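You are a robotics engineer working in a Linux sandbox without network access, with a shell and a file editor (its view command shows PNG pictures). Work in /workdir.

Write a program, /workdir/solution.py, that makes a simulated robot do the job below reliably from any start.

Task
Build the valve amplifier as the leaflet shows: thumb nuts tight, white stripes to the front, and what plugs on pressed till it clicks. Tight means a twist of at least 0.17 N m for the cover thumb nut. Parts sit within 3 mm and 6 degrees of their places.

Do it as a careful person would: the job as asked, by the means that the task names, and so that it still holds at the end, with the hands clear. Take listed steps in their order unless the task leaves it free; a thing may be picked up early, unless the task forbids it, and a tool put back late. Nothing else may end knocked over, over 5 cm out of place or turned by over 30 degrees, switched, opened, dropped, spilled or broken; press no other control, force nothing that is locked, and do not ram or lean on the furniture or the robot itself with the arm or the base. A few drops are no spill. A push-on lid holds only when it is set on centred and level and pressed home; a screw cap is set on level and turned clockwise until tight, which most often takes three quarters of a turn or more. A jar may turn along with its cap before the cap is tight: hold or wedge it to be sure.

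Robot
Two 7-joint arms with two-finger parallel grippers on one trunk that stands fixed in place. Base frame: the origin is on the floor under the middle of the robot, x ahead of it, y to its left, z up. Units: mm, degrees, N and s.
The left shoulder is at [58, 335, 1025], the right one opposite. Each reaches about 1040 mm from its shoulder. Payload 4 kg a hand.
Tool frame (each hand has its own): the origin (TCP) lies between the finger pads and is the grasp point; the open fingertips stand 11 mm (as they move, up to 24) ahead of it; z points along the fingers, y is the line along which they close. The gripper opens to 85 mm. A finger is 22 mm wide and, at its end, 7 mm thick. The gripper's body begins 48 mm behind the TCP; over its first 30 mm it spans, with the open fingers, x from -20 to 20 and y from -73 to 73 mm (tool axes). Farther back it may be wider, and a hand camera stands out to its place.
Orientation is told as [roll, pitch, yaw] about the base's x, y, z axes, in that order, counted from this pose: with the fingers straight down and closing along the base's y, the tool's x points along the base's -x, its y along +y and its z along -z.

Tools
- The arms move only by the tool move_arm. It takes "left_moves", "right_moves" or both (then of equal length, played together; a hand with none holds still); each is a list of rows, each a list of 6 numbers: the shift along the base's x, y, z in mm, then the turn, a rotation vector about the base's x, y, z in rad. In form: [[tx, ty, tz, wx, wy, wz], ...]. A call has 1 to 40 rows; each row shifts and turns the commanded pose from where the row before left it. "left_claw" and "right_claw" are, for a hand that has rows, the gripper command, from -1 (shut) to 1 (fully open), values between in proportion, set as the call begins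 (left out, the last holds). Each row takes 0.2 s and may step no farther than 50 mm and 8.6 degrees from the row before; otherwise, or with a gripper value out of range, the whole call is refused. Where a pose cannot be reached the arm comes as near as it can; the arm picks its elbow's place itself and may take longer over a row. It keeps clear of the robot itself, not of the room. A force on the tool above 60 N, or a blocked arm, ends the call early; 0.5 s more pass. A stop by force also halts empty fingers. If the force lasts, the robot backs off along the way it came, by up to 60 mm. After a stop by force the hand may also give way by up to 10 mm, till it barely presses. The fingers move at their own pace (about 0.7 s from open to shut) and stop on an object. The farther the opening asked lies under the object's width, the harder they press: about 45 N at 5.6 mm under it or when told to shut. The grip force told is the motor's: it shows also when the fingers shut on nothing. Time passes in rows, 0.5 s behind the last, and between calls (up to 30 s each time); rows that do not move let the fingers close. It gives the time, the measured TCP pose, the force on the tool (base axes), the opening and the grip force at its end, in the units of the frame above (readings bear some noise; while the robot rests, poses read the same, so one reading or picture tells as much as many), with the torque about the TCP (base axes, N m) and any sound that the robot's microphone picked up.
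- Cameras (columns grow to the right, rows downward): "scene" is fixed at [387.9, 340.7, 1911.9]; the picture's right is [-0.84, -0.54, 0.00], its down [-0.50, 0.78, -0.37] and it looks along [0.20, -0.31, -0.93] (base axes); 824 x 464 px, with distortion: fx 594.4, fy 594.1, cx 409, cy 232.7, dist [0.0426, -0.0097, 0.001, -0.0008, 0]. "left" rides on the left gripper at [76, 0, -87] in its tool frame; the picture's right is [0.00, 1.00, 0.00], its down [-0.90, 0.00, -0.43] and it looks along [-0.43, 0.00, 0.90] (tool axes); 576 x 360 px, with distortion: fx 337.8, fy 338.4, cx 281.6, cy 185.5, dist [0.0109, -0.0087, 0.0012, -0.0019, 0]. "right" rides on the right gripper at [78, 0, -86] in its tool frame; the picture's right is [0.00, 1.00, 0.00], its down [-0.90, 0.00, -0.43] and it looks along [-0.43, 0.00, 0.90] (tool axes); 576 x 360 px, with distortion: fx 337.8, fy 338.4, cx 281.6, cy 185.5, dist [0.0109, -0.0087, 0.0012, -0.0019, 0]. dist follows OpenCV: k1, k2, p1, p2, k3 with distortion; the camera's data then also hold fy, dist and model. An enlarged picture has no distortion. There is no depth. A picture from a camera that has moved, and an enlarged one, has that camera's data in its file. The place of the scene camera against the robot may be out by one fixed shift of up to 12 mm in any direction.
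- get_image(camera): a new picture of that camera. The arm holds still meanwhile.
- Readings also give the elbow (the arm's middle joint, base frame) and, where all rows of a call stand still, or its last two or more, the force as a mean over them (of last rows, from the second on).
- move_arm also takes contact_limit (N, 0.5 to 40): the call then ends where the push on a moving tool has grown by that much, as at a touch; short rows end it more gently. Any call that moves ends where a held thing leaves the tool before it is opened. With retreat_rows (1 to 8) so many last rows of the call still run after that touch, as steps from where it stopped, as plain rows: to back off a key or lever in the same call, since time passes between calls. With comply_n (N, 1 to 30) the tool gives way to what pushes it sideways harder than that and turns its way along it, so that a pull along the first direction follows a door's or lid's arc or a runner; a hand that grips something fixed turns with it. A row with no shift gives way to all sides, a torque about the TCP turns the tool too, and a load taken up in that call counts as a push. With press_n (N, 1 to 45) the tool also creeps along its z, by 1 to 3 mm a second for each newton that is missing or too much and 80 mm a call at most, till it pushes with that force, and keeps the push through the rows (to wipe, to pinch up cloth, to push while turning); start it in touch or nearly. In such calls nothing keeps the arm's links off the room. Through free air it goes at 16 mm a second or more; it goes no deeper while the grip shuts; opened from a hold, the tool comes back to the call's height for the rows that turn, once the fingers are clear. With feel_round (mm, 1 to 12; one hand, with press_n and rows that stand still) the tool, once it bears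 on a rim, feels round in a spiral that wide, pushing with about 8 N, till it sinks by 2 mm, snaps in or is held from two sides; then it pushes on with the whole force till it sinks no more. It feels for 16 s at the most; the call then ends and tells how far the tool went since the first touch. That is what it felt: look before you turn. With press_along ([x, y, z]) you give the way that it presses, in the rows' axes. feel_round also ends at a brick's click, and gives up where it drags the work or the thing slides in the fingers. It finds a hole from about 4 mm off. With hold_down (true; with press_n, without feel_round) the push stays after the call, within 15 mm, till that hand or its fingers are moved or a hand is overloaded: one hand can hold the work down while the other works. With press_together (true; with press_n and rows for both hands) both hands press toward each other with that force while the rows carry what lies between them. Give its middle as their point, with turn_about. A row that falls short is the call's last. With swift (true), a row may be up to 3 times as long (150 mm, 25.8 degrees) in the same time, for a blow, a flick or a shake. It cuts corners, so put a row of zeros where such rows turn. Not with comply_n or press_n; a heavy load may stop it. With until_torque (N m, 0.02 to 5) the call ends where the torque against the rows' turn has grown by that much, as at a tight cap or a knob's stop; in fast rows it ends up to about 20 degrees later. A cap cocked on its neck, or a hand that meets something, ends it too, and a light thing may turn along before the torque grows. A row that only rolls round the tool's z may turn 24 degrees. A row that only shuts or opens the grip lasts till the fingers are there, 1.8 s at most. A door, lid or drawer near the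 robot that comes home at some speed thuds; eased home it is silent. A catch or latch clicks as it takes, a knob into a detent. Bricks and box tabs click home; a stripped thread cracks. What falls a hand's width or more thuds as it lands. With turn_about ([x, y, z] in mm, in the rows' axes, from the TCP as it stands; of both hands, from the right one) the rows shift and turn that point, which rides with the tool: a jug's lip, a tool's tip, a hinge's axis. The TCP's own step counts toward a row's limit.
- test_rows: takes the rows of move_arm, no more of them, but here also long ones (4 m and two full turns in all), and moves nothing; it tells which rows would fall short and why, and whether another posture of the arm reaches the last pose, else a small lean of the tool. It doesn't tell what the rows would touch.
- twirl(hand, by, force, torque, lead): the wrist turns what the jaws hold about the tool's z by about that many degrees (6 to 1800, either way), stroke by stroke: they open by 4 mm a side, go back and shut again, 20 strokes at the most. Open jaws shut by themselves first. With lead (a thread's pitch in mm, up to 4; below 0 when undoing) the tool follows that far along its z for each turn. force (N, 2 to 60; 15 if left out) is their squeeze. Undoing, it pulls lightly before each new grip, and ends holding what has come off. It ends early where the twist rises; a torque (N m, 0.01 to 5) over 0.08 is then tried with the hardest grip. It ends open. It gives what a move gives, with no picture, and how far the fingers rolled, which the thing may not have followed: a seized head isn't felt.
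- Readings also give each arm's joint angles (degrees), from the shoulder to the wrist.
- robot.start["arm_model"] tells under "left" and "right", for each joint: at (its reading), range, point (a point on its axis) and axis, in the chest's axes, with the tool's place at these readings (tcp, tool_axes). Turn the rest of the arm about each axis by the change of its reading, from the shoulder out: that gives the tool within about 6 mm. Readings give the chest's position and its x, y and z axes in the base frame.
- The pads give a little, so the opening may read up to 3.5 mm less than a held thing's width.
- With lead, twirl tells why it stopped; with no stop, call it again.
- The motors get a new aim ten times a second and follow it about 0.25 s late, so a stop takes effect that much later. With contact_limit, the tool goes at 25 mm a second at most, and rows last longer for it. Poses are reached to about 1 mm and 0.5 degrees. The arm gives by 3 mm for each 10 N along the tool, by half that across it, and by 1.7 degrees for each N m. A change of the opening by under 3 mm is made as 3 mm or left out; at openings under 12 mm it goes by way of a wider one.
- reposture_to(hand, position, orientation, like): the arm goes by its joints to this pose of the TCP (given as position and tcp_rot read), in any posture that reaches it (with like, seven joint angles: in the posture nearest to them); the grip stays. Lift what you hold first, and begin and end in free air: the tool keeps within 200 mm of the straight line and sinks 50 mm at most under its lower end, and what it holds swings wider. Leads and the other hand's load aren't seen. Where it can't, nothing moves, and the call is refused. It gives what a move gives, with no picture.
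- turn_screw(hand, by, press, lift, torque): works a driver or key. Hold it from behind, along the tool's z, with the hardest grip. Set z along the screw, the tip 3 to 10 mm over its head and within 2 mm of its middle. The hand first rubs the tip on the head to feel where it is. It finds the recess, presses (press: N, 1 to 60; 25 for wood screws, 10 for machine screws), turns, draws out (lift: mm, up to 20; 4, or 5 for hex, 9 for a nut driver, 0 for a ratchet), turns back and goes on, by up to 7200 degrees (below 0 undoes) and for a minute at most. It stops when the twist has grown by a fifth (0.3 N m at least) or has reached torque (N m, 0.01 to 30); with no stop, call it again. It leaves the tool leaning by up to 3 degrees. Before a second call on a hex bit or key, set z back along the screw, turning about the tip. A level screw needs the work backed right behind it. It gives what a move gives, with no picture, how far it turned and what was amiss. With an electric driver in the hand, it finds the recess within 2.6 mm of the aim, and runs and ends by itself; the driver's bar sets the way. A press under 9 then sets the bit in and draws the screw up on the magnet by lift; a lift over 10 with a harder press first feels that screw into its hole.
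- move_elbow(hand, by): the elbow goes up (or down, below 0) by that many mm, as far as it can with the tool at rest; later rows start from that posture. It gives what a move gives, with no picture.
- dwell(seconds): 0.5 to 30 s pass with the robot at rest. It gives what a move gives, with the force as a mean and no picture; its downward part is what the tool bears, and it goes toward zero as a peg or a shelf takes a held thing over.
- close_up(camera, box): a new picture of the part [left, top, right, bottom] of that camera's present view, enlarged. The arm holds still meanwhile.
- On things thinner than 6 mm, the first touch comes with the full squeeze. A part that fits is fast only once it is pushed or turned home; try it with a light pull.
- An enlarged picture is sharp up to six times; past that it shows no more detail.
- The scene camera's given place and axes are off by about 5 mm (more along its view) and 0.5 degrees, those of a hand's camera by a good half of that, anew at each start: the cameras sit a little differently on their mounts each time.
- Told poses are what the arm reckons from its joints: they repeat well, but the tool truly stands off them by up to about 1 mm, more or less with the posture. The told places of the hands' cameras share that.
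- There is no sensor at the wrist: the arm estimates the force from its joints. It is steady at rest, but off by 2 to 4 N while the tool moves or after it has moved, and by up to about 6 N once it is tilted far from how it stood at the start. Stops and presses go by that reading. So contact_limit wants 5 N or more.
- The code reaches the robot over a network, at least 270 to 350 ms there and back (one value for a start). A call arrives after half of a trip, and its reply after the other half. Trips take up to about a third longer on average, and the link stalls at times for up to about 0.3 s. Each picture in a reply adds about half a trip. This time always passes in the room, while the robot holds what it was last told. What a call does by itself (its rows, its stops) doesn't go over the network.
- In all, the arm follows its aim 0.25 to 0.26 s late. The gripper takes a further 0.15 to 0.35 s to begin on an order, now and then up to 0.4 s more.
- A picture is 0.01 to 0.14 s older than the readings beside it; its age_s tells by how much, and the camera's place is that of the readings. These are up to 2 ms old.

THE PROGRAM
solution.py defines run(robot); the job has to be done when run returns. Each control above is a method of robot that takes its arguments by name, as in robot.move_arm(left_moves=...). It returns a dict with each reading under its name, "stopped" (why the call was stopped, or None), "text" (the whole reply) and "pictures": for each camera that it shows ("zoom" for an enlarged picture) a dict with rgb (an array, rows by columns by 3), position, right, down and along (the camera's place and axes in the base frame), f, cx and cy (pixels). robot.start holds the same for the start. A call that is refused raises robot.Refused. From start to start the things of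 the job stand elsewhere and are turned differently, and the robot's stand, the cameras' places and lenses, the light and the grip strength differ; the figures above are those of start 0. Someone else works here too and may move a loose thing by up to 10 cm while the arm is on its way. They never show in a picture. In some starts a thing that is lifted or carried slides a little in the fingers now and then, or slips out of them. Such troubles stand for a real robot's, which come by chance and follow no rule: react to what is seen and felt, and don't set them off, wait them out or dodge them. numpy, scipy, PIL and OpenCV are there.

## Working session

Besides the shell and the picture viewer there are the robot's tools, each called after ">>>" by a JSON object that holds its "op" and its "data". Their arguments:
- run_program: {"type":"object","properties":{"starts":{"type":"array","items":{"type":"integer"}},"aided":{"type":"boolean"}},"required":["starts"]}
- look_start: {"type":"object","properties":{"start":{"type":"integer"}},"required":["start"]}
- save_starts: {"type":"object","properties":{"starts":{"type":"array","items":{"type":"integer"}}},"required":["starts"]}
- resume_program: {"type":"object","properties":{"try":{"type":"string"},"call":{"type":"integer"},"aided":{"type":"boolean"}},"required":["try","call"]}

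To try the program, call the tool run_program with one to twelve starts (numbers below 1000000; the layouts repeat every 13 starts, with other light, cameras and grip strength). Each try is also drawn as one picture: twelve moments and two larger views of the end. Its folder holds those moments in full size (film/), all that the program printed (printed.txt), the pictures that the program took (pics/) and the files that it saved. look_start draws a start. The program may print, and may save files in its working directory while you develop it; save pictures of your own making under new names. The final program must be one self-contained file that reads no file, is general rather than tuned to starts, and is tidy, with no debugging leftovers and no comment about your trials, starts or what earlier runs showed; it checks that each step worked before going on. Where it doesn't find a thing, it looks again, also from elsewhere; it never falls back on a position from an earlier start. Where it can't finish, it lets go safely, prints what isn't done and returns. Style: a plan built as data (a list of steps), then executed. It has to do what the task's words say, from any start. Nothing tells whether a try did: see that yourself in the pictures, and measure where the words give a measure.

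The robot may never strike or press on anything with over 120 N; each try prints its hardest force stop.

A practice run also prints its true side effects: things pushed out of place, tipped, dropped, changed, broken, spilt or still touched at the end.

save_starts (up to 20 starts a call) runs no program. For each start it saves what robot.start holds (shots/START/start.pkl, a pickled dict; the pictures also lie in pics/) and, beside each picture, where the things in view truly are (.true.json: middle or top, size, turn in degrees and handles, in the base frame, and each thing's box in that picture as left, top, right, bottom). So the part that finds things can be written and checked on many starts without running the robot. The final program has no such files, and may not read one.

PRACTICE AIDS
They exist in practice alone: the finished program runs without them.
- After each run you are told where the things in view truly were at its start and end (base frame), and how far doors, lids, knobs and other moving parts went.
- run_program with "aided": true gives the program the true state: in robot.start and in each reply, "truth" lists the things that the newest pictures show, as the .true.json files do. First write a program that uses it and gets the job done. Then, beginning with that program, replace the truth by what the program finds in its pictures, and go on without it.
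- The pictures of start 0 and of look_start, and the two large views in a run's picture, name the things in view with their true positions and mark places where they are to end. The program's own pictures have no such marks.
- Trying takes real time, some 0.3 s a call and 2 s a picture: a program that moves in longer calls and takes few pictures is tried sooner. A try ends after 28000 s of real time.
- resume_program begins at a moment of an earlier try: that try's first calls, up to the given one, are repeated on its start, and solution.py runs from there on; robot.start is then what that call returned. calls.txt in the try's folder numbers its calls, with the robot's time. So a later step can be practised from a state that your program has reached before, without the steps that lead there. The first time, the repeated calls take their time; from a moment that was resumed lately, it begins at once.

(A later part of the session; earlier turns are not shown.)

```bash
cd /workdir && cat src/54_look.py && cat src/57_plan.py
```

```text
# ---------------------------------------------------------------------------
# Looking closely at things that are known
# ---------------------------------------------------------------------------

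def around(point, radius):
    return point + radius * np.vstack([np.eye(3), -np.eye(3)])


def in_sight(view, points, bodies):
    """Which of these points the view holds, with none of the bodies in front of them."""
    nearest = trace([*bodies, *view.hands], view.eye, unit(points - view.eye))[0]
    return view.shows(view.project(points)) & (nearest > np.linalg.norm(points - view.eye, axis=1) - 1.5)


def sighting(view, body, others):
    """The share of a body's near side that shows, and how much more its colours are its own than the backdrop's."""
    points, normals, materials, areas = body.shape.skin(max(2.5, body.shape.radius / 9))
    points, normals = apply(body.pose, points), normals @ body.pose[:3, :3].T
    rays = unit(points - view.eye)
    weight = areas * np.maximum(-np.sum(rays * normals, 1), 0)
    shown = weight * in_sight(view, points, [body, *others])
    odds, index = likelihoods(view.sample(view.project(points))), np.arange(len(points))
    gains = np.clip(odds[materials, index] - odds[np.maximum(trace(others, view.eye, rays)[1], 0), index], -DOUBT[materials], 5)
    return shown.sum() / weight.sum(), shown @ gains / max(shown.sum(), 1e-6)


def shows_well(view, body, others, share):
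    steep = unit(view.eye - body.middle)[2] > STEEP_ENOUGH
    return steep and view.holds(body) and sighting(view, body, others)[0] > share


def stripe_scores(view, poses, line, half_width, bodies):
    """For each pose: how much lighter the picture is along this line than to both sides of it."""
    shown = in_sight(view, carried(poses, line).astype(float).reshape(-1, 3), bodies).reshape(len(poses), -1)
    lanes = [view.sample(view.project(carried(poses, line + x * X))).min(-1)
             for x in (-half_width - 1.1, -half_width / 2, half_width / 2, half_width + 1.1)]
    contrast = np.minimum(lanes[1], lanes[2]) - np.maximum(lanes[0], lanes[3])
    return np.sum(contrast * shown, 1) / np.maximum(shown.sum(1), 5)


def side_stripe(view, shape, T, others):
    """A plug's pose, turned till its stripe lies where the view shows it, or None; and whether it faces the view."""
    low, high = map(np.array, shape.marks[0][:2])
    line, yaws = np.linspace(low, high, 12)[1:-1] * [0, 1, 1], np.arange(0, 360, 1.5)
    poses = np.array([T @ turn(Z, yaw) for yaw in yaws])
    to_eye = unit(view.eye - carried(poses, line)[:, 0])
    across, facing, _ = np.einsum("ki,kij->jk", to_eye, poses[:, :3, :3] * [1, -1, 1])
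    scores = stripe_scores(view, poses, line, high[0], [Body(shape, T), *others]) * (facing > 0.08)
    best = scores.argmax()
    log('stripe', round(scores.max()), round(facing[best], 2), round(across[best], 2), np.sort(scores[np.abs(wrap(yaws - yaws[best])) > 20])[-1].round())  #DEV
    if scores[best] < 30:
        return None, False
    offsets = wrap(yaws - yaws[best])
    weights = np.maximum(scores - scores[best] / 2, 0) * (np.abs(offsets) < 12)
    T = poses[best] @ turn(Z, weights @ offsets / weights.sum())
    T = fit_edges([view], Body(shape, T), belief(0.3, (0.3, 0.3, 2), T[:3, :3]), others, (0.8, 0.5), 1.0).pose
    return T, facing[best] > max(0.13, 0.7 * abs(across[best]))


def top_stripe(view, T, others):
    """A knob's pose, turned as the stripe on its top runs, wherever that lies; None if the view shows none."""
    low, high = map(np.array, KNOB.marks[1][:2])
    line, bodies = np.linspace(low, high, 12)[1:-1] * [0, 1, 1], [Body(KNOB, T), *others]
    if unit(view.eye - T[:3, 3]) @ T[:3, 2] < 0.4:
        return None
    poses = np.array([T @ turn(Z, yaw) @ shift(x * X) for yaw in range(0, 360, 4) for x in np.arange(-2.4, 2.5, 0.8)])
    scores = stripe_scores(view, poses, line, high[0], bodies)
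    log('top stripe', round(scores.max()))  #DEV
    lane, across = poses[scores.argmax()], np.linspace(-2.6, 2.6, 41)
    for _ in range(2):
        points = apply(lane, line[:, None] + across[:, None] * X)
        light = view.sample(view.project(points)).min(-1)
        light -= np.linspace(light[:, :3].mean(1), light[:, -3:].mean(1), len(across)).T
        rows = in_sight(view, points[:, 10:31:10].reshape(-1, 3), bodies).reshape(len(line), -1).all(1)
        rows &= light.max(1) > max(25, 0.6 * np.median(light.max(1)))
        if rows.sum() < 6 or scores.max() < 25:
            return None
        weights = np.clip(light[rows] / light[rows].max(1, keepdims=True) - 0.35, 0, 0.3)
        slope, offset = np.polyfit(line[rows, 1], weights @ across / weights.sum(1), 1)
        lane = lane @ shift(offset * X) @ turn(Z, -np.degrees(np.arctan(slope)))
    return pose(lane[:3, :3], T[:3, 3])


def find_stripe(view, shape, T, others):
    """The pose, turned about its axis to its stripe; None if the view does not show that squarely."""
    if shape is KNOB:
        return top_stripe(view, T, others)
    T, squarely = side_stripe(view, shape, T, others)
    return T if squarely else None


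def read_stripe(view, thing, others):
    """Turns a thing to its stripe if the view shows that. A knob shows by it which of its ends is the top."""
    for T in [thing.pose] + [thing.overturned] * (not thing.kind.plug):
        T = find_stripe(view, thing.kind.shape, T, others)
        if T is not None:
            thing.pose, thing.stripe_seen = T, True
            return True
    return False


def review(scene, views, target=None):
    """Refits the loose things that these views show well, and seeks those that are lacking. Gives those seen."""
    confirmed, doubted = [], {}
    for thing in [thing for thing in scene.things if not thing.mounted]:
        others, sought = scene.bodies(thing), thing is target
        showing = [view for view in views if shows_well(view, thing, others, 0.35 if sought else 0.7)]
        if showing:
            fit = scene.fit(thing, showing, 7.5 if sought else 3)
            in_place, likeness = (max(sighting(view, Body(thing.shape, T), others)[1] for view in showing) for T in (thing.pose, fit.pose))
            log('review', sought, thing.kind.name, round(lean(fit.pose)), thing.middle, apply(fit.pose, thing.shape.middle) - thing.middle, round(fit.support, 2), fit.count, round(likeness, 1), round(in_place, 1))  #DEV
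            close = distance(fit.pose, thing.pose) < 3
            needed = 0.45 if sought and close and likeness > 1 else 0.62 if likeness > 0.5 else 0.8 if close else np.inf
            if fit.support > needed and fit.count > 8 + 10 * (not close):
                thing.pose = fit.pose
                confirmed.append(thing)
            elif thing.kind.seats and (sought or in_place < -0.5 and fit.support < 0.55):
                doubted[thing] = in_place
    scene.things = [thing for thing in scene.things if thing not in doubted]
    found = []
    if any(scene.lacking(kind) for kind in KINDS.values() if kind.seats):
        known = len(scene.things)
        scene.search([Evidence(view) for view in views])
        found = scene.things[known:]
        log('searched', [(t.kind.name, t.middle.round(), round(lean(t.pose))) for t in found])  #DEV
    for thing, likeness in doubted.items():
        again = next((new for new in found if new.kind is thing.kind and new in scene.things and thing.lies_like(new)), None)
        if again:
            thing.pose = shift(again.middle - thing.middle) @ thing.pose
            scene.things[scene.things.index(again)] = thing
            confirmed.append(thing)
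        elif likeness > 1 and thing is not target and scene.lacking(thing.kind) > 0 and not scene.clashes(thing):
            scene.things.append(thing)
    return confirmed + found


def squared(kind, grasp):
    """The grasp once the fingers have closed, which centres the thing and lays its sides flat on the pads."""
    T = inverse(grasp)
    jaws = T[1, :3]
    flat = np.eye(3)[np.abs(jaws).argmax()] * np.sign(jaws[np.abs(jaws).argmax()]) if kind.shape is COVER else jaws * [1, 1, 0]
    pivot = apply(T, kind.shape.middle)
    T = twist(np.r_[0, -pivot[1], 0, swing(T[:3, :3] @ unit(flat), Y)], pivot) @ T
    return inverse(T)


def fit_held(view, thing, others):
    """The fit of a thing between the fingers. It may have slid down the pads, or turned between them."""
    tool = view.hands[0].pose
    jaws, pads = tool[:3, 1], apply(tool, 12 * Z)
    up = unit(Z - jaws * jaws[2])
    axes = np.c_[np.cross(jaws, up), jaws, up]
    still = fit_edges([view], thing, belief(0.7, (0.7, 1.2, 1.5), axes), others, (1.5, 1, 0.6), 1.5)
    motions = [shift(-slide * up) @ turn(jaws, angle, pads) for slide in range(13) for angle in range(-15, 16, 3)]
    T = slide_to_edges([view], thing, motions, others)
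    slid = fit_edges([view], Body(thing.shape, T), belief((0.7, 0.7, 1.5), (0.7, 2, 1.5), axes), others, (1.5, 1, 0.6), 1.5)
    colours = [np.prod(sighting(view, Body(thing.shape, fit.pose), others)) for fit in (still, slid)]
    log('held', *[x for f, c in zip((still, slid), colours) for x in (round(f.support, 2), f.count, round(c, 2), motion(thing.pose, f.pose, thing.middle).reshape(2, 3) @ axes * [[1], [57.3]])])  #DEV
    better = slid.count > 1.1 * still.count + 3 and slid.support > still.support + 0.06 and colours[1] > colours[0] + 0.03
    return slid if better else still


def follow_chassis(view, scene, extra=()):
    """Refits the chassis close to where it is thought to be. Tells whether the view leaves no doubt that it is there."""
    built, others = scene.built()
    built.pose = raised(built.pose, scene.ground.max() + PLATE_HEIGHT - built.pose[2, 3])
    fit = fit_edges([view], built, belief((3, 3, 0.8), (0.01, 0.01, 0.7)), [*others, *extra], (4, 2, 1, 0.6), 3.0)
    log('chassis', round(fit.support, 2), fit.count, motion(scene.chassis.pose, fit.pose, scene.chassis.middle) * [1, 1, 1, 57, 57, 57])  #DEV
    if fit.support > 0.45 and fit.count > 30:
        scene.move_chassis(fit.pose)
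    return fit.support > 0.35


# ---------------------------------------------------------------------------
# Planning: with which hand and grasp, and by way of which resting places
# ---------------------------------------------------------------------------

AZIMUTHS = np.array([turn(Z, yaw) for yaw in range(0, 360, 15)])
TILTS = (0, 10, 20, 30, 38, 45, 52, 60, 75, 90, 105, 120, 135, 150, 165, 180)
MARGINS = {1.5: 12.0, 3: 5.0, 5: 1.5, 9: 0.0}  # free room around the hand, and what it costs to have no more
MOVE_COST = 10.0
HALF_OPEN = 40


@dataclass(eq=False)
class Holds:
    """Ways to hold a thing: the tool's pose in its frame, its width between the fingers, and a cost."""
    poses: np.ndarray
    widths: np.ndarray
    costs: np.ndarray


def fingers_at(height, depth, tilt, width):
    """The tool's pose with the middle of its fingertips at this height, and this far past a thing's axis."""
    return tool_pose((depth * np.sign(tilt), 0, height), 0, tilt) @ shift(0, 0, -fingertip(width))


@functools.lru_cache(maxsize=None)
def holds_of(kind):
    """The holds across a part's axis that have a good line of contact and keep the rest of the hand off it."""
    shape, found = kind.shape.plain, []
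    axis = np.outer(np.arange(shape.low[2], shape.high[2], 0.5) + 0.25, Z)
    radii = 5000 - shape.trace(5000 * Y, unit(axis - 5000 * Y))[0]
    length, lowest = shape.high[2], 2.5 + (0 if kind.plug else shape.low[2])
    for tilt in sorted({sign * tilt for tilt in TILTS for sign in (1, -1)} - {-180}):
        sine, cosine = np.abs([np.sin(np.radians(tilt)), np.cos(np.radians(tilt))])
        deepest = min(12 * sine, kind.radius - 1.7 - 11 * cosine)  # a lying thing has the ground behind it
        depths = [deepest, deepest - 2.2, deepest - 4.4] if sine > 0.45 else [6 * sine]
        for depth, height in itertools.product(depths, np.arange(lowest, length, 6.0 if length > 30 else 2.0)):
            spots = apply(inverse(fingers_at(height, depth, tilt, 0) @ shift(0, 0, fingertip(0))), axis)
            inset = np.minimum(11 - np.abs(spots[:, 0]), 19 - np.abs(spots[:, 2] + 19))
            covered = radii * (inset > 0.5)
            width, touching = round(2 * covered.max()), covered > covered.max() - 0.7
            contact, T = 0.5 * touching.sum(), fingers_at(height, depth, tilt, width)
            bare_pins = kind.plug and width < 1.6 * kind.radius
            if width > 5 and not bare_pins and contact >= min(0.28 * length, 12) and inset[touching].max() > 2.2:
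                if shape.gap(apply(T, gripper_points(width + 3))).min() > -0.2:
                    shallow = max(5 - inset[touching].max(), 0)
                    found.append((T, width, 5 * (1 - min(contact / min(length, 22), 1)) + shallow + 4 * (width < 10)))
    return Holds(*map(np.array, zip(*found)))


def opening_for(width, margin):
    return int(width + 2 * min(margin + 1, 8))


@functools.lru_cache(maxsize=None)
def closing_points(width, opening):
    """Points on the hand as it closes from an opening to a width."""
    closed = gripper_points(width)
    return np.vstack([gripper_points(opening), closed[closed[:, 2] > fingertip(width) - 4]])


def margins(tools, widths, terrain):
    """The free room around the hand at each of these poses; 0 where there is too little."""
    free = np.zeros(len(tools))
    for width in np.unique(widths):
        left = np.flatnonzero(widths == width)
        for margin in MARGINS:
            points = closing_points(int(width), opening_for(width, margin))
            for some in (points[::9], points):
                left = left[~terrain.depth(carried(tools[left], some), margin).any(1)]
            free[left] = margin
    return free


@dataclass(eq=False)
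class Place:
    """Where a thing is or may go: its pose, and what takes it there (the chassis, a ring, or just the ground)."""
    pose: np.ndarray
    holder: Body = None
    entry: float = 0.0
    gate: float = 5.0
    home: float = 0.0

    def __post_init__(self):
        self.holder_was = self.holder and self.holder.pose

    def now(self, T):
        """A pose that was planned here, taken along to where the holder has since been seen."""
        return self.holder.pose @ inverse(self.holder_was) @ T if self.holder else T


class Access:
    """What it costs to hold a thing at a place, by hand, hold and azimuth."""

    def __init__(self, hands, kind, holds, place, terrain, steepest=61):
        self.place, self.frame = place, place.pose
        if 45 < lean(place.pose) < 135 and kind.shape is not COVER:  # a round thing on its side: begin with level jaws
            self.frame = place.pose @ turn(Z, heading(place.pose[2, :2]))
        self.tools = shift(place.home * Z) @ self.frame @ AZIMUTHS @ holds.poses[:, None]
        tilt = np.degrees(np.arccos(np.clip(-self.tools[..., 2, 2], -1, 1)))
        slope = np.degrees(np.arcsin(np.minimum(np.abs(self.tools[..., 2, 1]), 1)))
        across = np.abs(self.tools[..., :3, 1] @ place.pose[:3, :2]).max(-1)
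        hold, azimuth = np.nonzero((tilt < steepest) & (slope < 25) & ((across > 0.999) | (kind.shape is not COVER)))
        self.margins = np.zeros(tilt.shape)
        self.margins[hold, azimuth] = margins(self.tools[hold, azimuth], holds.widths[hold], terrain)
        free = self.margins > 0
        camera = np.degrees(np.arccos(np.clip(self.tools[..., 2, :3] @ unit(hands[0].mount[:3, 3]), -1, 1)))
        cost = np.interp(self.margins, list(MARGINS), list(MARGINS.values())) + holds.costs[:, None] / 2
        cost += (tilt / 25) ** 2 + (slope / 12) ** 2 + (np.maximum(camera - 62, 0) / 12) ** 2
        self.costs = np.full((len(hands), *tilt.shape), np.inf)
        for costs, hand in zip(self.costs, hands) if free.any() else ():
            ease = hand.arm.postures(shift(50 * Z) @ self.tools[free])[1].max((0, 2))
            costs[free] = np.where(ease > 8, cost[free] + np.maximum(28 - ease, 0) / 4 + hand.dread(self.tools[free]), np.inf)
        self.least = self.costs.min(2)

    def step_cost(self, other):
        return (self.least + other.least).min() + MOVE_COST


@dataclass(eq=False)
class Move:
    """One pick and place."""
    cost: float
    thing: Thing
    hand: Hand
    grasp: np.ndarray  # the tool's pose in the thing's frame
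    width: int
    margin: float  # free room at the pick
    place: Place
    goal: np.ndarray  # the thing's pose there


NO_MOVE = Move(np.inf, *[None] * 7)


class Planner:
    def __init__(self, scene, hands):
        self.scene, self.hands = scene, hands

    def roomy_spots(self, radius, terrain):
        """The points of the mat that have the most room around them."""
        scene, spots = self.scene, []
        bare = (terrain.things == 0) & (scene.off_mat < 25)
        room = np.minimum(CELL * ndimage.distance_transform_edt(bare), 75) * (scene.off_mat < -radius)
        merit = (room > radius + 6) * (room - 0.04 * np.linalg.norm(MAP_PLACES - [550, 0], axis=2) + 100)
        while merit.max() > 0 and len(spots) < 6:
            spots.append(np.r_[MAP_PLACES.reshape(-1, 2)[merit.argmax()], scene.ground.max()])
            merit[np.linalg.norm(MAP_PLACES - spots[-1][:2], axis=2) < 110] = 0
        return spots

    def resting_places(self, thing, terrain):
        """The places where a thing can stand (a plug only in an empty ring), and those where it can lie."""
        scene, kind = self.scene, thing.kind
        holders = [other for other in scene.things if other.shape is (RING if kind.plug else FUSE_STAND)]
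        others = [other for other in scene.things if other is not thing and other.kind.seats and other.upright]
        upright = [Place(holder.pose @ kind.standing(), holder, -kind.shape.low[2]) for holder in holders
                   if kind.shape.low[2] < 0 and all(distance(holder.pose, other.pose) > 30 for other in others)]
        spots = self.roomy_spots(kind.shape.radius, terrain)
        upright += [Place(shift(spot)) for spot in spots if kind.shape.low[2] == 0]
        return upright, [Place(shift(spot) @ kind.lying(yaw)) for spot in spots[:3] for yaw in range(0, 360, 90)]

    def best_move(self, thing, holds, source, target, period):
        """The cheapest move between two accesses, with the arm's whole way tried out. It may cost no end."""
        turns = 15 * np.subtract.outer(*[np.arange(len(AZIMUTHS))] * 2)
        costs = source.costs[..., None] + target.costs[:, :, None] + np.where(turns % period, np.inf, 0)
        for hand, cost in zip(self.hands, costs):
            to_pick = np.einsum("haij,ij->ha", source.tools[..., :3, :3], hand.aim[:3, :3])[..., None]
            to_place = np.einsum("haij,hbij->hab", source.tools[..., :3, :3], target.tools[..., :3, :3])
            cost += sum(np.arccos(np.clip((trace_ - 1) / 2, -1, 1)) for trace_ in (to_pick, to_place)) / 2 + hand.parked
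        best = NO_MOVE
        for _ in range(10):
            number, hold, pick, put = np.unravel_index(costs.argmin(), costs.shape)
            cost, hand = costs[number, hold, pick, put], self.hands[number]
            if cost >= best.cost:
                break
            near = [np.arange(i - 1, i + 2) % len(AZIMUTHS) for i in (pick, put)]
            costs[number][np.ix_(np.arange(len(holds.poses)), *near)] += 4
            costs[number, hold, pick, put] = np.inf
            tools = source.tools[hold, pick], target.tools[hold, put]
            cost += hand.strain(*tools)
            if cost < best.cost:
                grasp = inverse(thing.pose) @ tools[0]
                goal = shift(-target.place.home * Z) @ tools[1] @ inverse(grasp)
                best = Move(cost, thing, hand, grasp, int(holds.widths[hold]), source.margins[hold, pick], target.place, goal)
        return best

    def clearing_move(self, thing):
        """A move that takes a neighbour out of the way of a thing that can hardly be gripped."""
        def difficulty(absent, moved=()):
            terrain = self.scene.terrain(thing, *absent, extra=moved)
            return Access(self.hands, thing.kind, holds_of(thing.kind), Place(thing.pose), terrain).least.min()

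        near = sorted((other for other in self.scene.things if other.kind.seats and not other.mounted and other is not thing),
                      key=lambda other: np.linalg.norm(other.middle - thing.middle))[:5]
        enough = min(difficulty(near) + 6, difficulty([]) - 3)
        for other in reversed(list(near)):
            if difficulty([one for one in near if one is not other]) < enough:
                near.remove(other)
        if difficulty(near) >= enough:
            return NO_MOVE
        moves = (self.next_move(other, None, lambda T: difficulty(near, [Body(other.shape, T)]) < enough + 2) for other in near)
        return min(moves, key=lambda move: move.cost, default=NO_MOVE)

    def next_move(self, thing, seat, allowed=lambda T: True):
        """The first move of the cheapest way by which a thing gets to a seat, or (with no seat) just aside."""
        kind, holds, terrain = thing.kind, holds_of(thing.kind), self.scene.terrain(thing)

        def access(place, steepest=61):
            return Access(self.hands, kind, holds, place, terrain, steepest)

        def onward(start, ways):
            return min((start.step_cost(rest) + cost for rest, cost in ways.items()), default=np.inf)

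        source, best = access(Place(thing.pose)), NO_MOVE
        if source.least.min() == np.inf:
            return best
        ends = {access(seat, 41 if kind.striped else 61): 0} if seat else {}
        if seat and (thing.upright or not kind.striped):
            best = self.best_move(thing, holds, source, *ends, kind.period if thing.read else 15)
        if best.cost < 22:
            return best
        upright, lying = ([place for place in places if allowed(place.pose)] for places in self.resting_places(thing, terrain))
        ways = {rest: onward(rest, ends) if seat else 0 for rest in map(access, upright)}
        if min(onward(source, ways) - 20, best.cost) > 28:
            after = ways if kind.striped else ways | ends
            ways = ways | {rest: onward(rest, after) if seat else 25 for rest in map(access, lying)}
        if thing.upright:
            ways = {rest: cost for rest, cost in ways.items() if distance(rest.place.pose, thing.pose) > 30}
        for rest in sorted(ways, key=lambda rest: source.step_cost(rest) + ways[rest])[:3]:
            if source.step_cost(rest) + ways[rest] < best.cost + MOVE_COST:
                move = self.best_move(thing, holds, source, rest, 15)
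                best = min(best, replace(move, cost=move.cost + ways[rest]), key=lambda move: move.cost)
        return best

    def way_down(self, hand, thing, grasp, width):
        """The resting place on which the hand can best set down what it holds, and the thing's pose there."""
        terrain = self.scene.terrain(thing)
        holds = Holds(grasp[None], np.array([width]), np.zeros(1))
        options = [(access.costs[0, 0, k] + 10 * (lean(place.pose) > 45) + angle_between(hand.aim, tool) / 30, place, tool)
                   for places in self.resting_places(thing, terrain) for place in places
                   for access in [Access([hand], thing.kind, holds, place, terrain)] for k, tool in enumerate(access.tools[0])]
        cost, place, tool = min(options, key=lambda option: option[0], default=(np.inf, None, None))
        return (place, tool @ inverse(grasp)) if cost < np.inf else None

    def strokes(self, nut, seat):
        """How to turn a nut in long strokes: the hand, its pose on the nut at no yaw, the first yaw, and the sweep."""
        terrain, options = self.scene.terrain(nut), []
        for hand, tilt in itertools.product(self.hands, (0, -8, -15, -22, -30, -38)):
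            sine = np.sin(np.radians(-tilt))
            hold = fingers_at(2 + 11 * sine, 13 * sine, tilt, 24)
            middle = heading(hand.arm.shoulder - seat[:3, 3])
            tools = np.array([shift(seat[:3, 3]) @ turn(Z, middle + yaw) @ hold for yaw in range(-150, 151, 10)])
            free = ~terrain.depth(carried(tools, closing_points(24, HALF_OPEN)), 3).any(1)
            postures, ease = hand.arm.postures([raised(tools[15], 40)])
            ease = ease.ravel() - np.abs(postures.reshape(-1, 7)[:, 6]) / 10
            ends = []
            for way in (range(15, -1, -1), range(15, 31)):
                joints, reached = postures.reshape(-1, 7)[ease.argmax()], 15
                for index in way:
                    joints, least = hand.arm.follow(joints, [tools[index]])
                    if least < 16 or not free[index]:
                        break
                    reached = index
                ends.append(10 * (reached - 15))
            options.append((ends[1] - ends[0] + tilt, hand, hold, middle + ends[1], ends[1] - ends[0]))
        best = max(options, key=lambda option: option[0])
        if best[4] < 30:
            raise Trouble("a thumb nut is out of reach")
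        return best[1:]
```

```bash
cd /workdir && cat src/53_find.py
```

```text
# ---------------------------------------------------------------------------
# Finding things by their colours
# ---------------------------------------------------------------------------

STEEP_ENOUGH = 0.4  # the sine of the flattest line of sight that tells where a thing lies


def tones(rgb):
    """Brightness and two hues, on a scale on which they vary evenly."""
    r, g, b = np.log(np.maximum(rgb, 0) + 25).T
    return (r + g + b) / 3, r - g, g - b


def likelihoods(rgb, names=MATERIAL):
    """For each material, the log-likelihood that each of these pixels shows it."""
    seen, odds = tones(rgb), np.full((len(names), len(rgb)), -2.5, np.float32)
    for row, name in zip(odds, names):
        for rank, look in enumerate(np.float32(LOOKS[name])):
            misfit = sum(((value - usual) / spread) ** 2 for value, usual, spread in zip(seen, tones(look[:3]), look[3:]))
            np.maximum(row, -np.log(look[3:]).sum() - 3.5 * np.log1p(misfit / 4) - min(rank, 1), out=row)
    return odds


def colour_balance(views):
    """The factors that give the mat its usual colour in the pictures of one camera."""
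    rgb = np.vstack([view.rgb[::5, ::5].reshape(-1, 3) for view in views])
    usual = PALETTE[MATERIAL["mat"]]

    def mat_pixels(balance):
        odds = likelihoods(rgb * balance, ("mat", "table", "plate"))
        return (odds[0] > np.maximum(odds[1:].max(0), 5)) & (rgb @ balance > 330), odds.max(0).sum()

    trials = np.float32([np.exp(light + np.array([red, 0, blue])) for light in (-0.3, -0.15, 0, 0.15, 0.3)
                         for red in (-0.1, -0.05, 0, 0.05, 0.1) for blue in (-0.16, -0.08, 0, 0.08, 0.16)])
    balance = max(trials, key=lambda trial: mat_pixels(trial)[1])
    for _ in range(3):
        mat = mat_pixels(balance)[0]
        balance = usual / np.median(rgb[mat], axis=0) if mat.mean() > 0.02 else balance
    return balance


class Evidence:
    """What the pixels of a view look like, against what is so far believed to be in each."""

    def __init__(self, view):
        self.view, self.eye = view, view.eye.astype(np.float32)
        self.size = (view.size + 1) // 2
        self.odds = likelihoods(view.rgb[::2, ::2].reshape(-1, 3))
        self.rays = view.rays(2 * np.indices(self.size[::-1])[::-1].reshape(2, -1).T)
        self.masked = np.isfinite(trace(view.hands, view.eye, self.rays)[0]).reshape(self.size[::-1])
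        self.begin()

    def begin(self, scene=None):
        """Believes in bare ground and in what the scene holds. The hands, foreign things and flat rays tell nothing."""
        odds = self.odds[[MATERIAL["mat"], MATERIAL["table"]]]
        self.believed, self.depth = odds.max(0), np.full(len(self.rays), 5000, np.float32)
        blind = ndimage.binary_dilation(self.masked, iterations=3).ravel() | (self.rays[:, 2] > -STEEP_ENOUGH)
        if scene:
            drop = (scene.table.pose[2, 3] - self.eye[2]) / np.minimum(self.rays[:, 2:], -1e-3)
            spots = cells(self.eye + drop * self.rays)
            blind |= scene.foreign[spots]
            self.believed = np.select([scene.off_mat[spots] < -12, scene.off_mat[spots] > 15], odds, self.believed)
            for body in [scene.chassis, *scene.things]:
                self.explain(body)
        self.depth[blind] = 0

    def locate(self, points):
        """The flat index of the pixel of each point, and whether the view holds it."""
        p = (points - self.eye) @ self.view.pose[:3, :3].astype(np.float32)
        scale = np.float32(self.view.f / 2) / np.maximum(p[..., 2], 1)
        u, v = ((p[..., k] * scale + np.float32(self.view.centre[k] / 2 + 1.5)).astype(np.int32) - 1 for k in (0, 1))
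        inside = (u >= 0) & (u < self.size[0]) & (v >= 0) & (v < self.size[1])
        return (v * self.size[0] + u) * inside, inside

    def explain(self, body):
        """Takes the body as found."""
        depth, material, _ = trace([body], self.view.eye, self.rays)
        nearer = np.flatnonzero(depth < self.depth)
        self.depth[nearer], self.believed[nearer] = depth[nearer], self.odds[material[nearer], nearer]

    def gain(self, shape, poses, spacing):
        """For each pose: how much better a shape there explains the view (log-likelihood by mm2)."""
        gains = np.zeros(len(poses), np.float32)
        near = np.flatnonzero(self.view.shows(self.view.project(poses[:, :3, 3]), -40))
        points, normals, materials, areas = shape.skin(spacing)
        for chunk in np.array_split(near, 1 + len(near) * len(points) // 300000):
            places = carried(poses[chunk], points)
            index, inside = self.locate(places)
            to_eye = np.einsum("kij,ki->kj", poses[chunk, :3, :3], self.eye - poses[chunk, :3, 3])
            span = np.sqrt(np.einsum("knj,knj->kn", places - self.eye, places - self.eye))
            facing = (to_eye @ normals.T - np.sum(points * normals, 1)) / span
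            weight = np.maximum(facing, 0) * areas * (inside & (span < self.depth[index] + 2))
            weight *= (points[:, 2] >= 0) | (poses[chunk, 2, 2, None] < 0.8)  # pins stand in a holder
            odds = self.odds[materials, index] - self.believed[index]
            gains[chunk] = np.sum(weight * odds.clip(-DOUBT[materials], 5), 1)
        return gains


def total_gain(evidence, shape, poses, spacing):
    return sum(one.gain(shape, np.asarray(poses), spacing) for one in evidence)


def climb(evidence, body, spacing, steps):
    """Moves a body uphill in its gain, by steps of (shift, lift, yaw, tilt). Gives its pose."""
    T = body.pose
    for step in steps:
        sizes = np.r_[step[0], step[0], step[1], np.radians([step[3], step[3], step[2]])]
        moves = [move for move in np.vstack([np.diag(sizes), -np.diag(sizes)]) if move.any()]
        for _ in range(5):
            poses = [T] + [twist(move, apply(T, body.shape.middle)) @ T for move in moves]
            gains = total_gain(evidence, body.shape, poses, spacing)
            if gains[1:].max() <= gains[0]:
                break
            T = poses[gains.argmax()]
    return T


def seen_as(evidence, materials, height):
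    """For each view and each cell of the map at this height: its likeness to these materials, and whether it shows."""
    places = np.dstack([MAP_PLACES, np.broadcast_to(height, MAP_SIZE)]).astype(np.float32)
    odds, shown = [], []
    for one in evidence:
        index, inside = one.locate(places)
        odds.append(np.stack([one.odds[MATERIAL[name], index] for name in materials]))
        shown.append(inside & (one.depth[index] > 0))
    return np.stack(odds, 1), np.stack(shown)


def opened(mask, radius):
    return cv2.morphologyEx(mask.astype(np.uint8), cv2.MORPH_OPEN, disc(radius)) > 0


def fit_chassis(views, T):
    return fit_edges(views, Body(CHASSIS, T), belief(6, (0.02, 0.02, 3)), reaches=(5, 3, 2, 1.5), spacing=5).pose


def fit_alone(view, chassis):
    """The fit of the chassis in one view, whose camera may be out of true."""
    level = fit_edges([view], chassis, belief((8, 8, 0.1), (0.01, 0.01, 0.5)), reaches=(10, 7, 4), spacing=8)
    return fit_edges([view], Body(CHASSIS, level.pose), belief(6, 1), reaches=(2.5, 1.5, 1), spacing=4)


def find_chassis(evidence, table):
    """The chassis as these views show it, or None."""
    height = table + MAT_THICKNESS + PLATE_HEIGHT
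    (plate, mat), shown = seen_as(evidence, ("plate", "mat"), height)
    votes = np.sum(shown * np.where(plate > np.maximum(mat, 2), 1, -1), 0) > 0
    crowd = cv2.GaussianBlur(votes.astype(np.float32), (0, 0), 70 / CELL)
    middle = np.r_[MAP_PLACES.reshape(-1, 2)[crowd.argmax()], height]
    poses = np.array([offset @ shift(middle) @ turn(Z, yaw) for offset in lattice((45, 45, 0), 15)
                      for yaw in range(0, 180, 6)])
    start = poses[total_gain(evidence, CHASSIS, poses, 22).argmax()]
    views, options = [one.view for one in evidence], []
    for T in (start, start @ turn(Z, 180)):
        T = climb(evidence, Body(CHASSIS, T), 9, [(8, 0, 3, 0), (4, 4, 1.5, 0), (2, 2, 0.7, 0)])
        chassis = Body(CHASSIS, fit_chassis(views, T))
        fits = [fit_alone(view, chassis) for view in views]
        options.append((sum(fit.count * (fit.support - 0.5) for fit in fits), chassis))
    log('chassis merits', [round(o[0]) for o in options])  #DEV
    merit, chassis = max(options, key=lambda option: option[0])
    return chassis if merit > 50 else None


def camera_turns(groups, chassis):
    """For each group of views, the turn of its camera about the fingers with which all agree on the chassis."""
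    size = 6 + 3 * len(groups)
    normal, right = np.eye(size) / np.radians(0.3) ** 2, np.zeros(size)
    normal[:6, :6] = belief(20, (0.03, 0.03, 5))
    for number, views in enumerate(groups):
        for view in views:
            fit = fit_alone(view, chassis)
            if fit.support > 0.5 and fit.count > 60:
                R, J = view.pose[:3, :3], np.eye(6, size)
                lever = chassis.middle - view.hands[0].pose[:3, 3]
                J[:, 6 + 3 * number:9 + 3 * number] = -np.vstack([np.cross(R.T, lever).T, R])
                weight = np.linalg.inv(np.linalg.inv(fit.information + belief(20, 5)) + np.linalg.inv(belief(0.7, 0.1)))
                normal += J.T @ weight @ J
                right += J.T @ weight @ motion(chassis.pose, fit.pose, chassis.middle)
    return np.linalg.solve(normal, right)[6:].reshape(-1, 3)


def best_span(coordinates, scores):
    """The stretch of a coordinate over which the scores add up to most, and that sum."""
    order = np.argsort(coordinates)
    sums = np.cumsum(scores[order])
    end = np.argmax(sums - np.minimum.accumulate(sums))
    begin = np.argmin(sums[:end + 1])
    return coordinates[order[[begin, end]]], sums[end] - sums[begin]


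def find_mat(evidence, table):
    """The mat as a body, and the map of where bare table or mat shows."""
    (mat, wood), shown = seen_as(evidence, ("mat", "table"), table + MAT_THICKNESS)
    votes = np.sum(shown * (np.maximum(mat, wood) > 2) * np.clip(mat - wood, -2, 1), 0)[::2, ::2]
    places, votes, options = MAP_PLACES[::2, ::2][votes != 0], votes[votes != 0], []
    for yaw in range(-10, 11):
        along = places @ turn(Z, yaw)[:2, :2]
        spans = np.array([[-np.inf, np.inf], np.median(along[votes > 0, 1]) + np.array([-250, 250])])
        for k in (0, 1, 0):
            within = (spans[1 - k, 0] <= along[:, 1 - k]) & (along[:, 1 - k] <= spans[1 - k, 1])
            spans[k], total = best_span(along[within, k], votes[within])
        options.append((total, yaw, spans))
    _, yaw, spans = max(options, key=lambda option: option[0])
    slab = Shape(boxes=[((*spans[:, 0] - [0, 2], 0), (*spans[:, 1] + [2, 0], MAT_THICKNESS), "bore", "mat")])
    return Body(slab, shift(0, 0, table) @ turn(Z, yaw)), opened(np.any(shown & (wood > np.maximum(mat, 2)), 0), 4)


@dataclass(eq=False)
class Thing(Body):
    """A loose or mounted thing. Its shape has no stripe, so that only a reading of the stripe turns it about its axis."""
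    kind: Kind = None
    mounted: bool = False
    stripe_seen: bool = False

    @property
    def upright(self):
        return lean(self.pose) < 35

    @property
    def lying(self):
        return 35 <= lean(self.pose) < 145

    @property
    def read(self):
        return self.stripe_seen or not self.kind.striped

    @property
    def overturned(self):
        """Its pose if its ends were the other way round."""
        return self.pose @ turn(X, 180, self.shape.middle)

    def lies_like(self, other):
        return np.linalg.norm(self.middle - other.middle) < 4 and self.pose[:3, 2] @ other.pose[:3, 2] > 0.99


class Scene:
    """What is known of the table and of all that stands on it."""

    def __init__(self, evidence, chassis):
        self.chassis, self.things = chassis, []
        table = chassis.pose[2, 3] - PLATE_HEIGHT - MAT_THICKNESS
        self.mat, wood = find_mat(evidence, table)
        self.table = Body(Shape(boxes=[((0, -1000, -20), (1500, 1000, 0), "table", "table")]), shift(0, 0, table))
        spots = apply(inverse(self.mat.pose), np.dstack([MAP_PLACES, np.zeros(MAP_SIZE)]))
        self.off_mat = np.maximum(self.mat.shape.low - spots, spots - self.mat.shape.high)[..., :2].max(-1)
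        self.ground = (table + MAT_THICKNESS * (self.off_mat < 1)).astype(np.float32)
        patches, _ = ndimage.label(opened(~wood & (self.off_mat > 0), 36))
        self.foreign = (patches > 0) & (np.bincount(patches.ravel())[patches] > (150 / CELL) ** 2)  # clutter or floor
        behind = (spots[..., 0] > self.mat.shape.high[0] + 8) & ~wood
        self.foreign = ndimage.binary_dilation(self.foreign, iterations=40, mask=self.foreign | behind)
        clutter = self.foreign & (MAP_PLACES[..., 0] > self.mat.middle[0])
        self.leeway = np.where(self.off_mat > 0, CELL * ndimage.distance_transform_edt(~clutter), np.inf)
        self.barrier = self.ground + np.minimum(2 * CELL * ndimage.distance_transform_edt(clutter), 250).astype(np.float32)
        self.range = self.off_mat + 1000 * ndimage.binary_erosion(self.foreign, disc(12))  # how far out things lie

    def bodies(self, *but):
        return [self.chassis, self.mat, self.table, *(thing for thing in self.things if thing not in but)]

    def terrain(self, *but, extra=()):
        return Terrain(self.barrier, [self.chassis, *extra, *(thing for thing in self.things if thing not in but)])

    def move_chassis(self, T):
        """Takes the chassis to be at this pose, with all that is on it."""
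        moved = T @ inverse(self.chassis.pose)
        for body in [self.chassis, *(thing for thing in self.things if thing.mounted)]:
            body.pose = moved @ body.pose

    def built(self):
        """The chassis as one body with the parts that have clicked onto it, and all other bodies."""
        riders = {thing: seat for kind in KINDS.values() if kind.clicks for seat in kind.seats if (thing := self.seated(seat))}
        shape = stacked(CHASSIS, *((thing.shape, tuple(seat[:3, 3])) for thing, seat in riders.items()))
        return Body(shape, self.chassis.pose), self.bodies(*riders)[1:]

    def seated(self, seat):
        """The thing that is mounted on a seat of the chassis, or None."""
        return next((thing for thing in self.things if thing.mounted and distance(thing.pose, self.chassis.pose @ seat) < 15), None)

    def floor(self, points):
        """The height of the table, the mat or the chassis' plate under these points."""
        on_plate = np.all(np.abs(apply(inverse(self.chassis.pose), points)[..., :2]) < CHASSIS.high[:2], -1)
        return np.where(on_plate, self.chassis.pose[2, 3], self.ground[cells(points)])

    def settled(self, thing):
        """The thing's pose if it rests on level ground, else the pose that it has; and how far to trust it."""
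        axis = thing.pose[:3, 2]
        rest = Z * np.sign(axis[2]) if abs(axis[2]) > 0.7 else unit(axis * [1, 1, 0])
        T = twist(np.r_[0, 0, 0, swing(axis, rest)], thing.middle) @ thing.pose
        points = apply(T, thing.kind.shape.hull(4))
        in_ring = thing.kind.plug and thing.upright
        foot = T[2, 3] - RING_HEIGHT if in_ring else points[:, 2].min()
        contact = points[points[:, 2] < points[:, 2].min() + 3.5]
        heights = self.floor(np.vstack([contact + 4 * way for way in (X, Y, -X, -Y)]))
        rough = heights.max() > self.ground.max() + 1 or np.ptp(heights) > 1 or (foot - heights[0] > 7 and not in_ring)
        if rough or (thing.kind.shape is COVER and rest[2] == 0):
            return thing.pose, belief(4, (7, 7, 12))
        tilt = 0.4 if rest[2] else 2.5
        return shift(0, 0, heights[0] - foot) @ T, belief((4, 4, 0.5), (tilt, tilt, 12))

    def in_ring(self, thing):
        return thing.kind.plug and thing.upright and thing.pose[2, 3] < self.ground[cells(thing.pose[:3, 3])] + 2 * RING_HEIGHT

    def ensemble(self, thing):
        """The shape to seek a thing by, which for a plug takes in its ring, and the other bodies."""
        if not self.in_ring(thing):
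            return thing.shape, self.bodies(thing)
        rings = [ring for ring in self.things if ring.shape is RING and distance(ring.pose, thing.pose) < 25]
        return stacked(thing.shape, (RING, (0, 0, -RING_HEIGHT))), self.bodies(thing, *rings)

    def fit(self, thing, views, reach=4.5, extra=()):
        """The fit of a thing that lies within this reach of where it is thought to be."""
        (T, prior), (shape, others) = self.settled(thing), self.ensemble(thing)
        T = slide_to_edges(views, Body(shape, T), lattice((reach, reach, 0), 1.5), [*others, *extra])
        return fit_edges(views, Body(shape, T), prior, [*others, *extra], (2.5, 1.5, 0.8))

    def seeds(self, evidence, within):
        """Spots at which the views see something that they don't explain."""
        places = np.dstack([MAP_PLACES, self.ground])[::2, ::2]
        places[..., 2] = self.floor(places) + 8
        votes = np.zeros(places.shape[:2], np.float32)
        for one in evidence:
            index, inside = one.locate(places.astype(np.float32))
            strange = (one.odds.max(0) - one.believed > 1.5)[index]
            votes += inside * (np.linalg.norm(places - one.eye, axis=2) < one.depth[index]) * (2.0 * strange - 0.99)
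        busy = cv2.GaussianBlur((votes > 0).astype(np.float32), (0, 0), 2.2) > 0.22
        return (places - 8 * Z)[busy & (self.range[::2, ::2] < within) & (np.indices(busy.shape).sum(0) % 2 == 0)]

    def guesses(self, evidence, kind, spots):
        """Distinct poses at which a thing of this kind may be."""
        shape, rests = kind.shape.plain, np.array(kind.rests(), np.float32)
        poses = np.tile(rests, (len(spots), 1, 1, 1))
        poses[..., :3, 3] += spots[:, None]
        gains = total_gain(evidence, shape, poses.reshape(-1, 4, 4), shape.radius / 2.2).reshape(poses.shape[:2])
        leading = (gains >= np.sort(gains)[:, -min(3, len(rests)), None]) & (gains > 0.3 * kind.least_gain)
        poses = poses[leading | ((np.abs(rests[:, 2, 2]) > 0.9) & (gains > -kind.least_gain))]
        gains = total_gain(evidence, shape, poses, min(shape.radius / 4.5, 8))
        poses, distinct = poses[np.argsort(-gains)[:np.sum(gains > 0.7 * kind.least_gain)]], []
        middles = carried(poses, shape.middle[None])[:, 0]
        while len(poses):
            distinct.append(poses[0].astype(float))
            apart = np.linalg.norm(middles - middles[0], axis=1) > 0.35 * shape.radius + 4
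            other = apart | (poses[:, :3, 2] @ poses[0, :3, 2] < 0.8)
            poses, middles = poses[other], middles[other]
        return distinct + [self.chassis.pose @ seat for seat in kind.seats]

    def clashes(self, thing):
        """Whether a thing would lie well inside another."""
        points = apply(thing.pose, thing.kind.shape.skin(5)[0])
        others = [other for other in self.things if not (other.kind.name == "ring" and thing.kind.plug and thing.upright)]
        if not any(distance(thing.pose, self.chassis.pose @ seat) < 15 for seat in thing.kind.seats):
            others.append(self.chassis)
        return any(np.mean(other.gap(points) < -3) > 0.1 for other in others
                   if np.linalg.norm(other.middle - thing.middle) < other.shape.radius + thing.shape.radius)

    def lacking(self, kind):
        return kind.count - sum(thing.kind is kind for thing in self.things)

    def ring_under(self, thing):
        """The ring in which a plug must stand, if it is not yet known."""
        foot = np.r_[thing.pose[:2, 3], self.ground[cells(thing.pose[:3, 3])]]
        known = any(other.shape is RING and np.linalg.norm(other.pose[:3, 3] - foot) < 15 for other in self.things)
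        return [Thing(RING, shift(foot), KINDS["ring"])] if self.in_ring(thing) and not known else []

    def search(self, evidence, within=220):
        """Adds the things that are lacking. Colours propose each, and its edges must bear it out."""
        for one in evidence:
            one.begin(self)
        views, spots = [one.view for one in evidence], self.seeds(evidence, within)
        sought, queue, tick, merits = list(filter(self.lacking, KINDS.values())), [], itertools.count(), {}

        def offer(thing, stage, trust):
            gain = total_gain(evidence, thing.shape, [thing.pose], thing.shape.radius / 7)[0]
            if gain * max(trust, 1) > thing.kind.least_gain:
                heapq.heappush(queue, (-gain * trust, next(tick), thing, stage, trust, len(self.things)))

        for kind in sought:
            for T in self.guesses(evidence, kind, spots):
                offer(Thing(kind.shape.plain, T, kind), "guessed", 1.3)
        while queue:
            score, _, thing, stage, trust, known_then = heapq.heappop(queue)
            if self.lacking(thing.kind) < -1:
                continue
            if known_then < len(self.things):
                offer(thing, stage, trust)
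            elif stage == "guessed":
                free = 0 if thing.upright and thing.kind.plug or not thing.kind.radius else 1
                thing.pose = climb(evidence, thing, thing.shape.radius / 6, [(3, 0, 8, 0), (1.5, 2 * free, 4, 6 * free)])
                offer(thing, "placed", 1.0)
            elif self.clashes(thing):
                continue
            elif stage in ("placed", "rival"):
                fit = self.fit(thing, views)
                thing.pose = fit.pose
                among_clutter = self.leeway[cells(thing.middle)] < 40
                if fit.support > (0.7 if among_clutter else 0.5) and fit.count > 8:
                    offer(thing, "borne out", fit.support ** 2)
                    if stage == "placed" and thing.kind.plug:
                        for kind in (kind for kind in sought if kind.plug and kind is not thing.kind):
                            offer(Thing(kind.shape.plain, thing.pose, kind), "rival", 1.0)
            else:
                for new in [thing, *self.ring_under(thing)]:
                    merits[new] = -score * trust
                    self.things.append(new)
                    for one in evidence:
                        one.explain(new)
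        for thing in sorted(merits, key=merits.get):
            if self.lacking(thing.kind) < 0:
                self.things.remove(thing)
```

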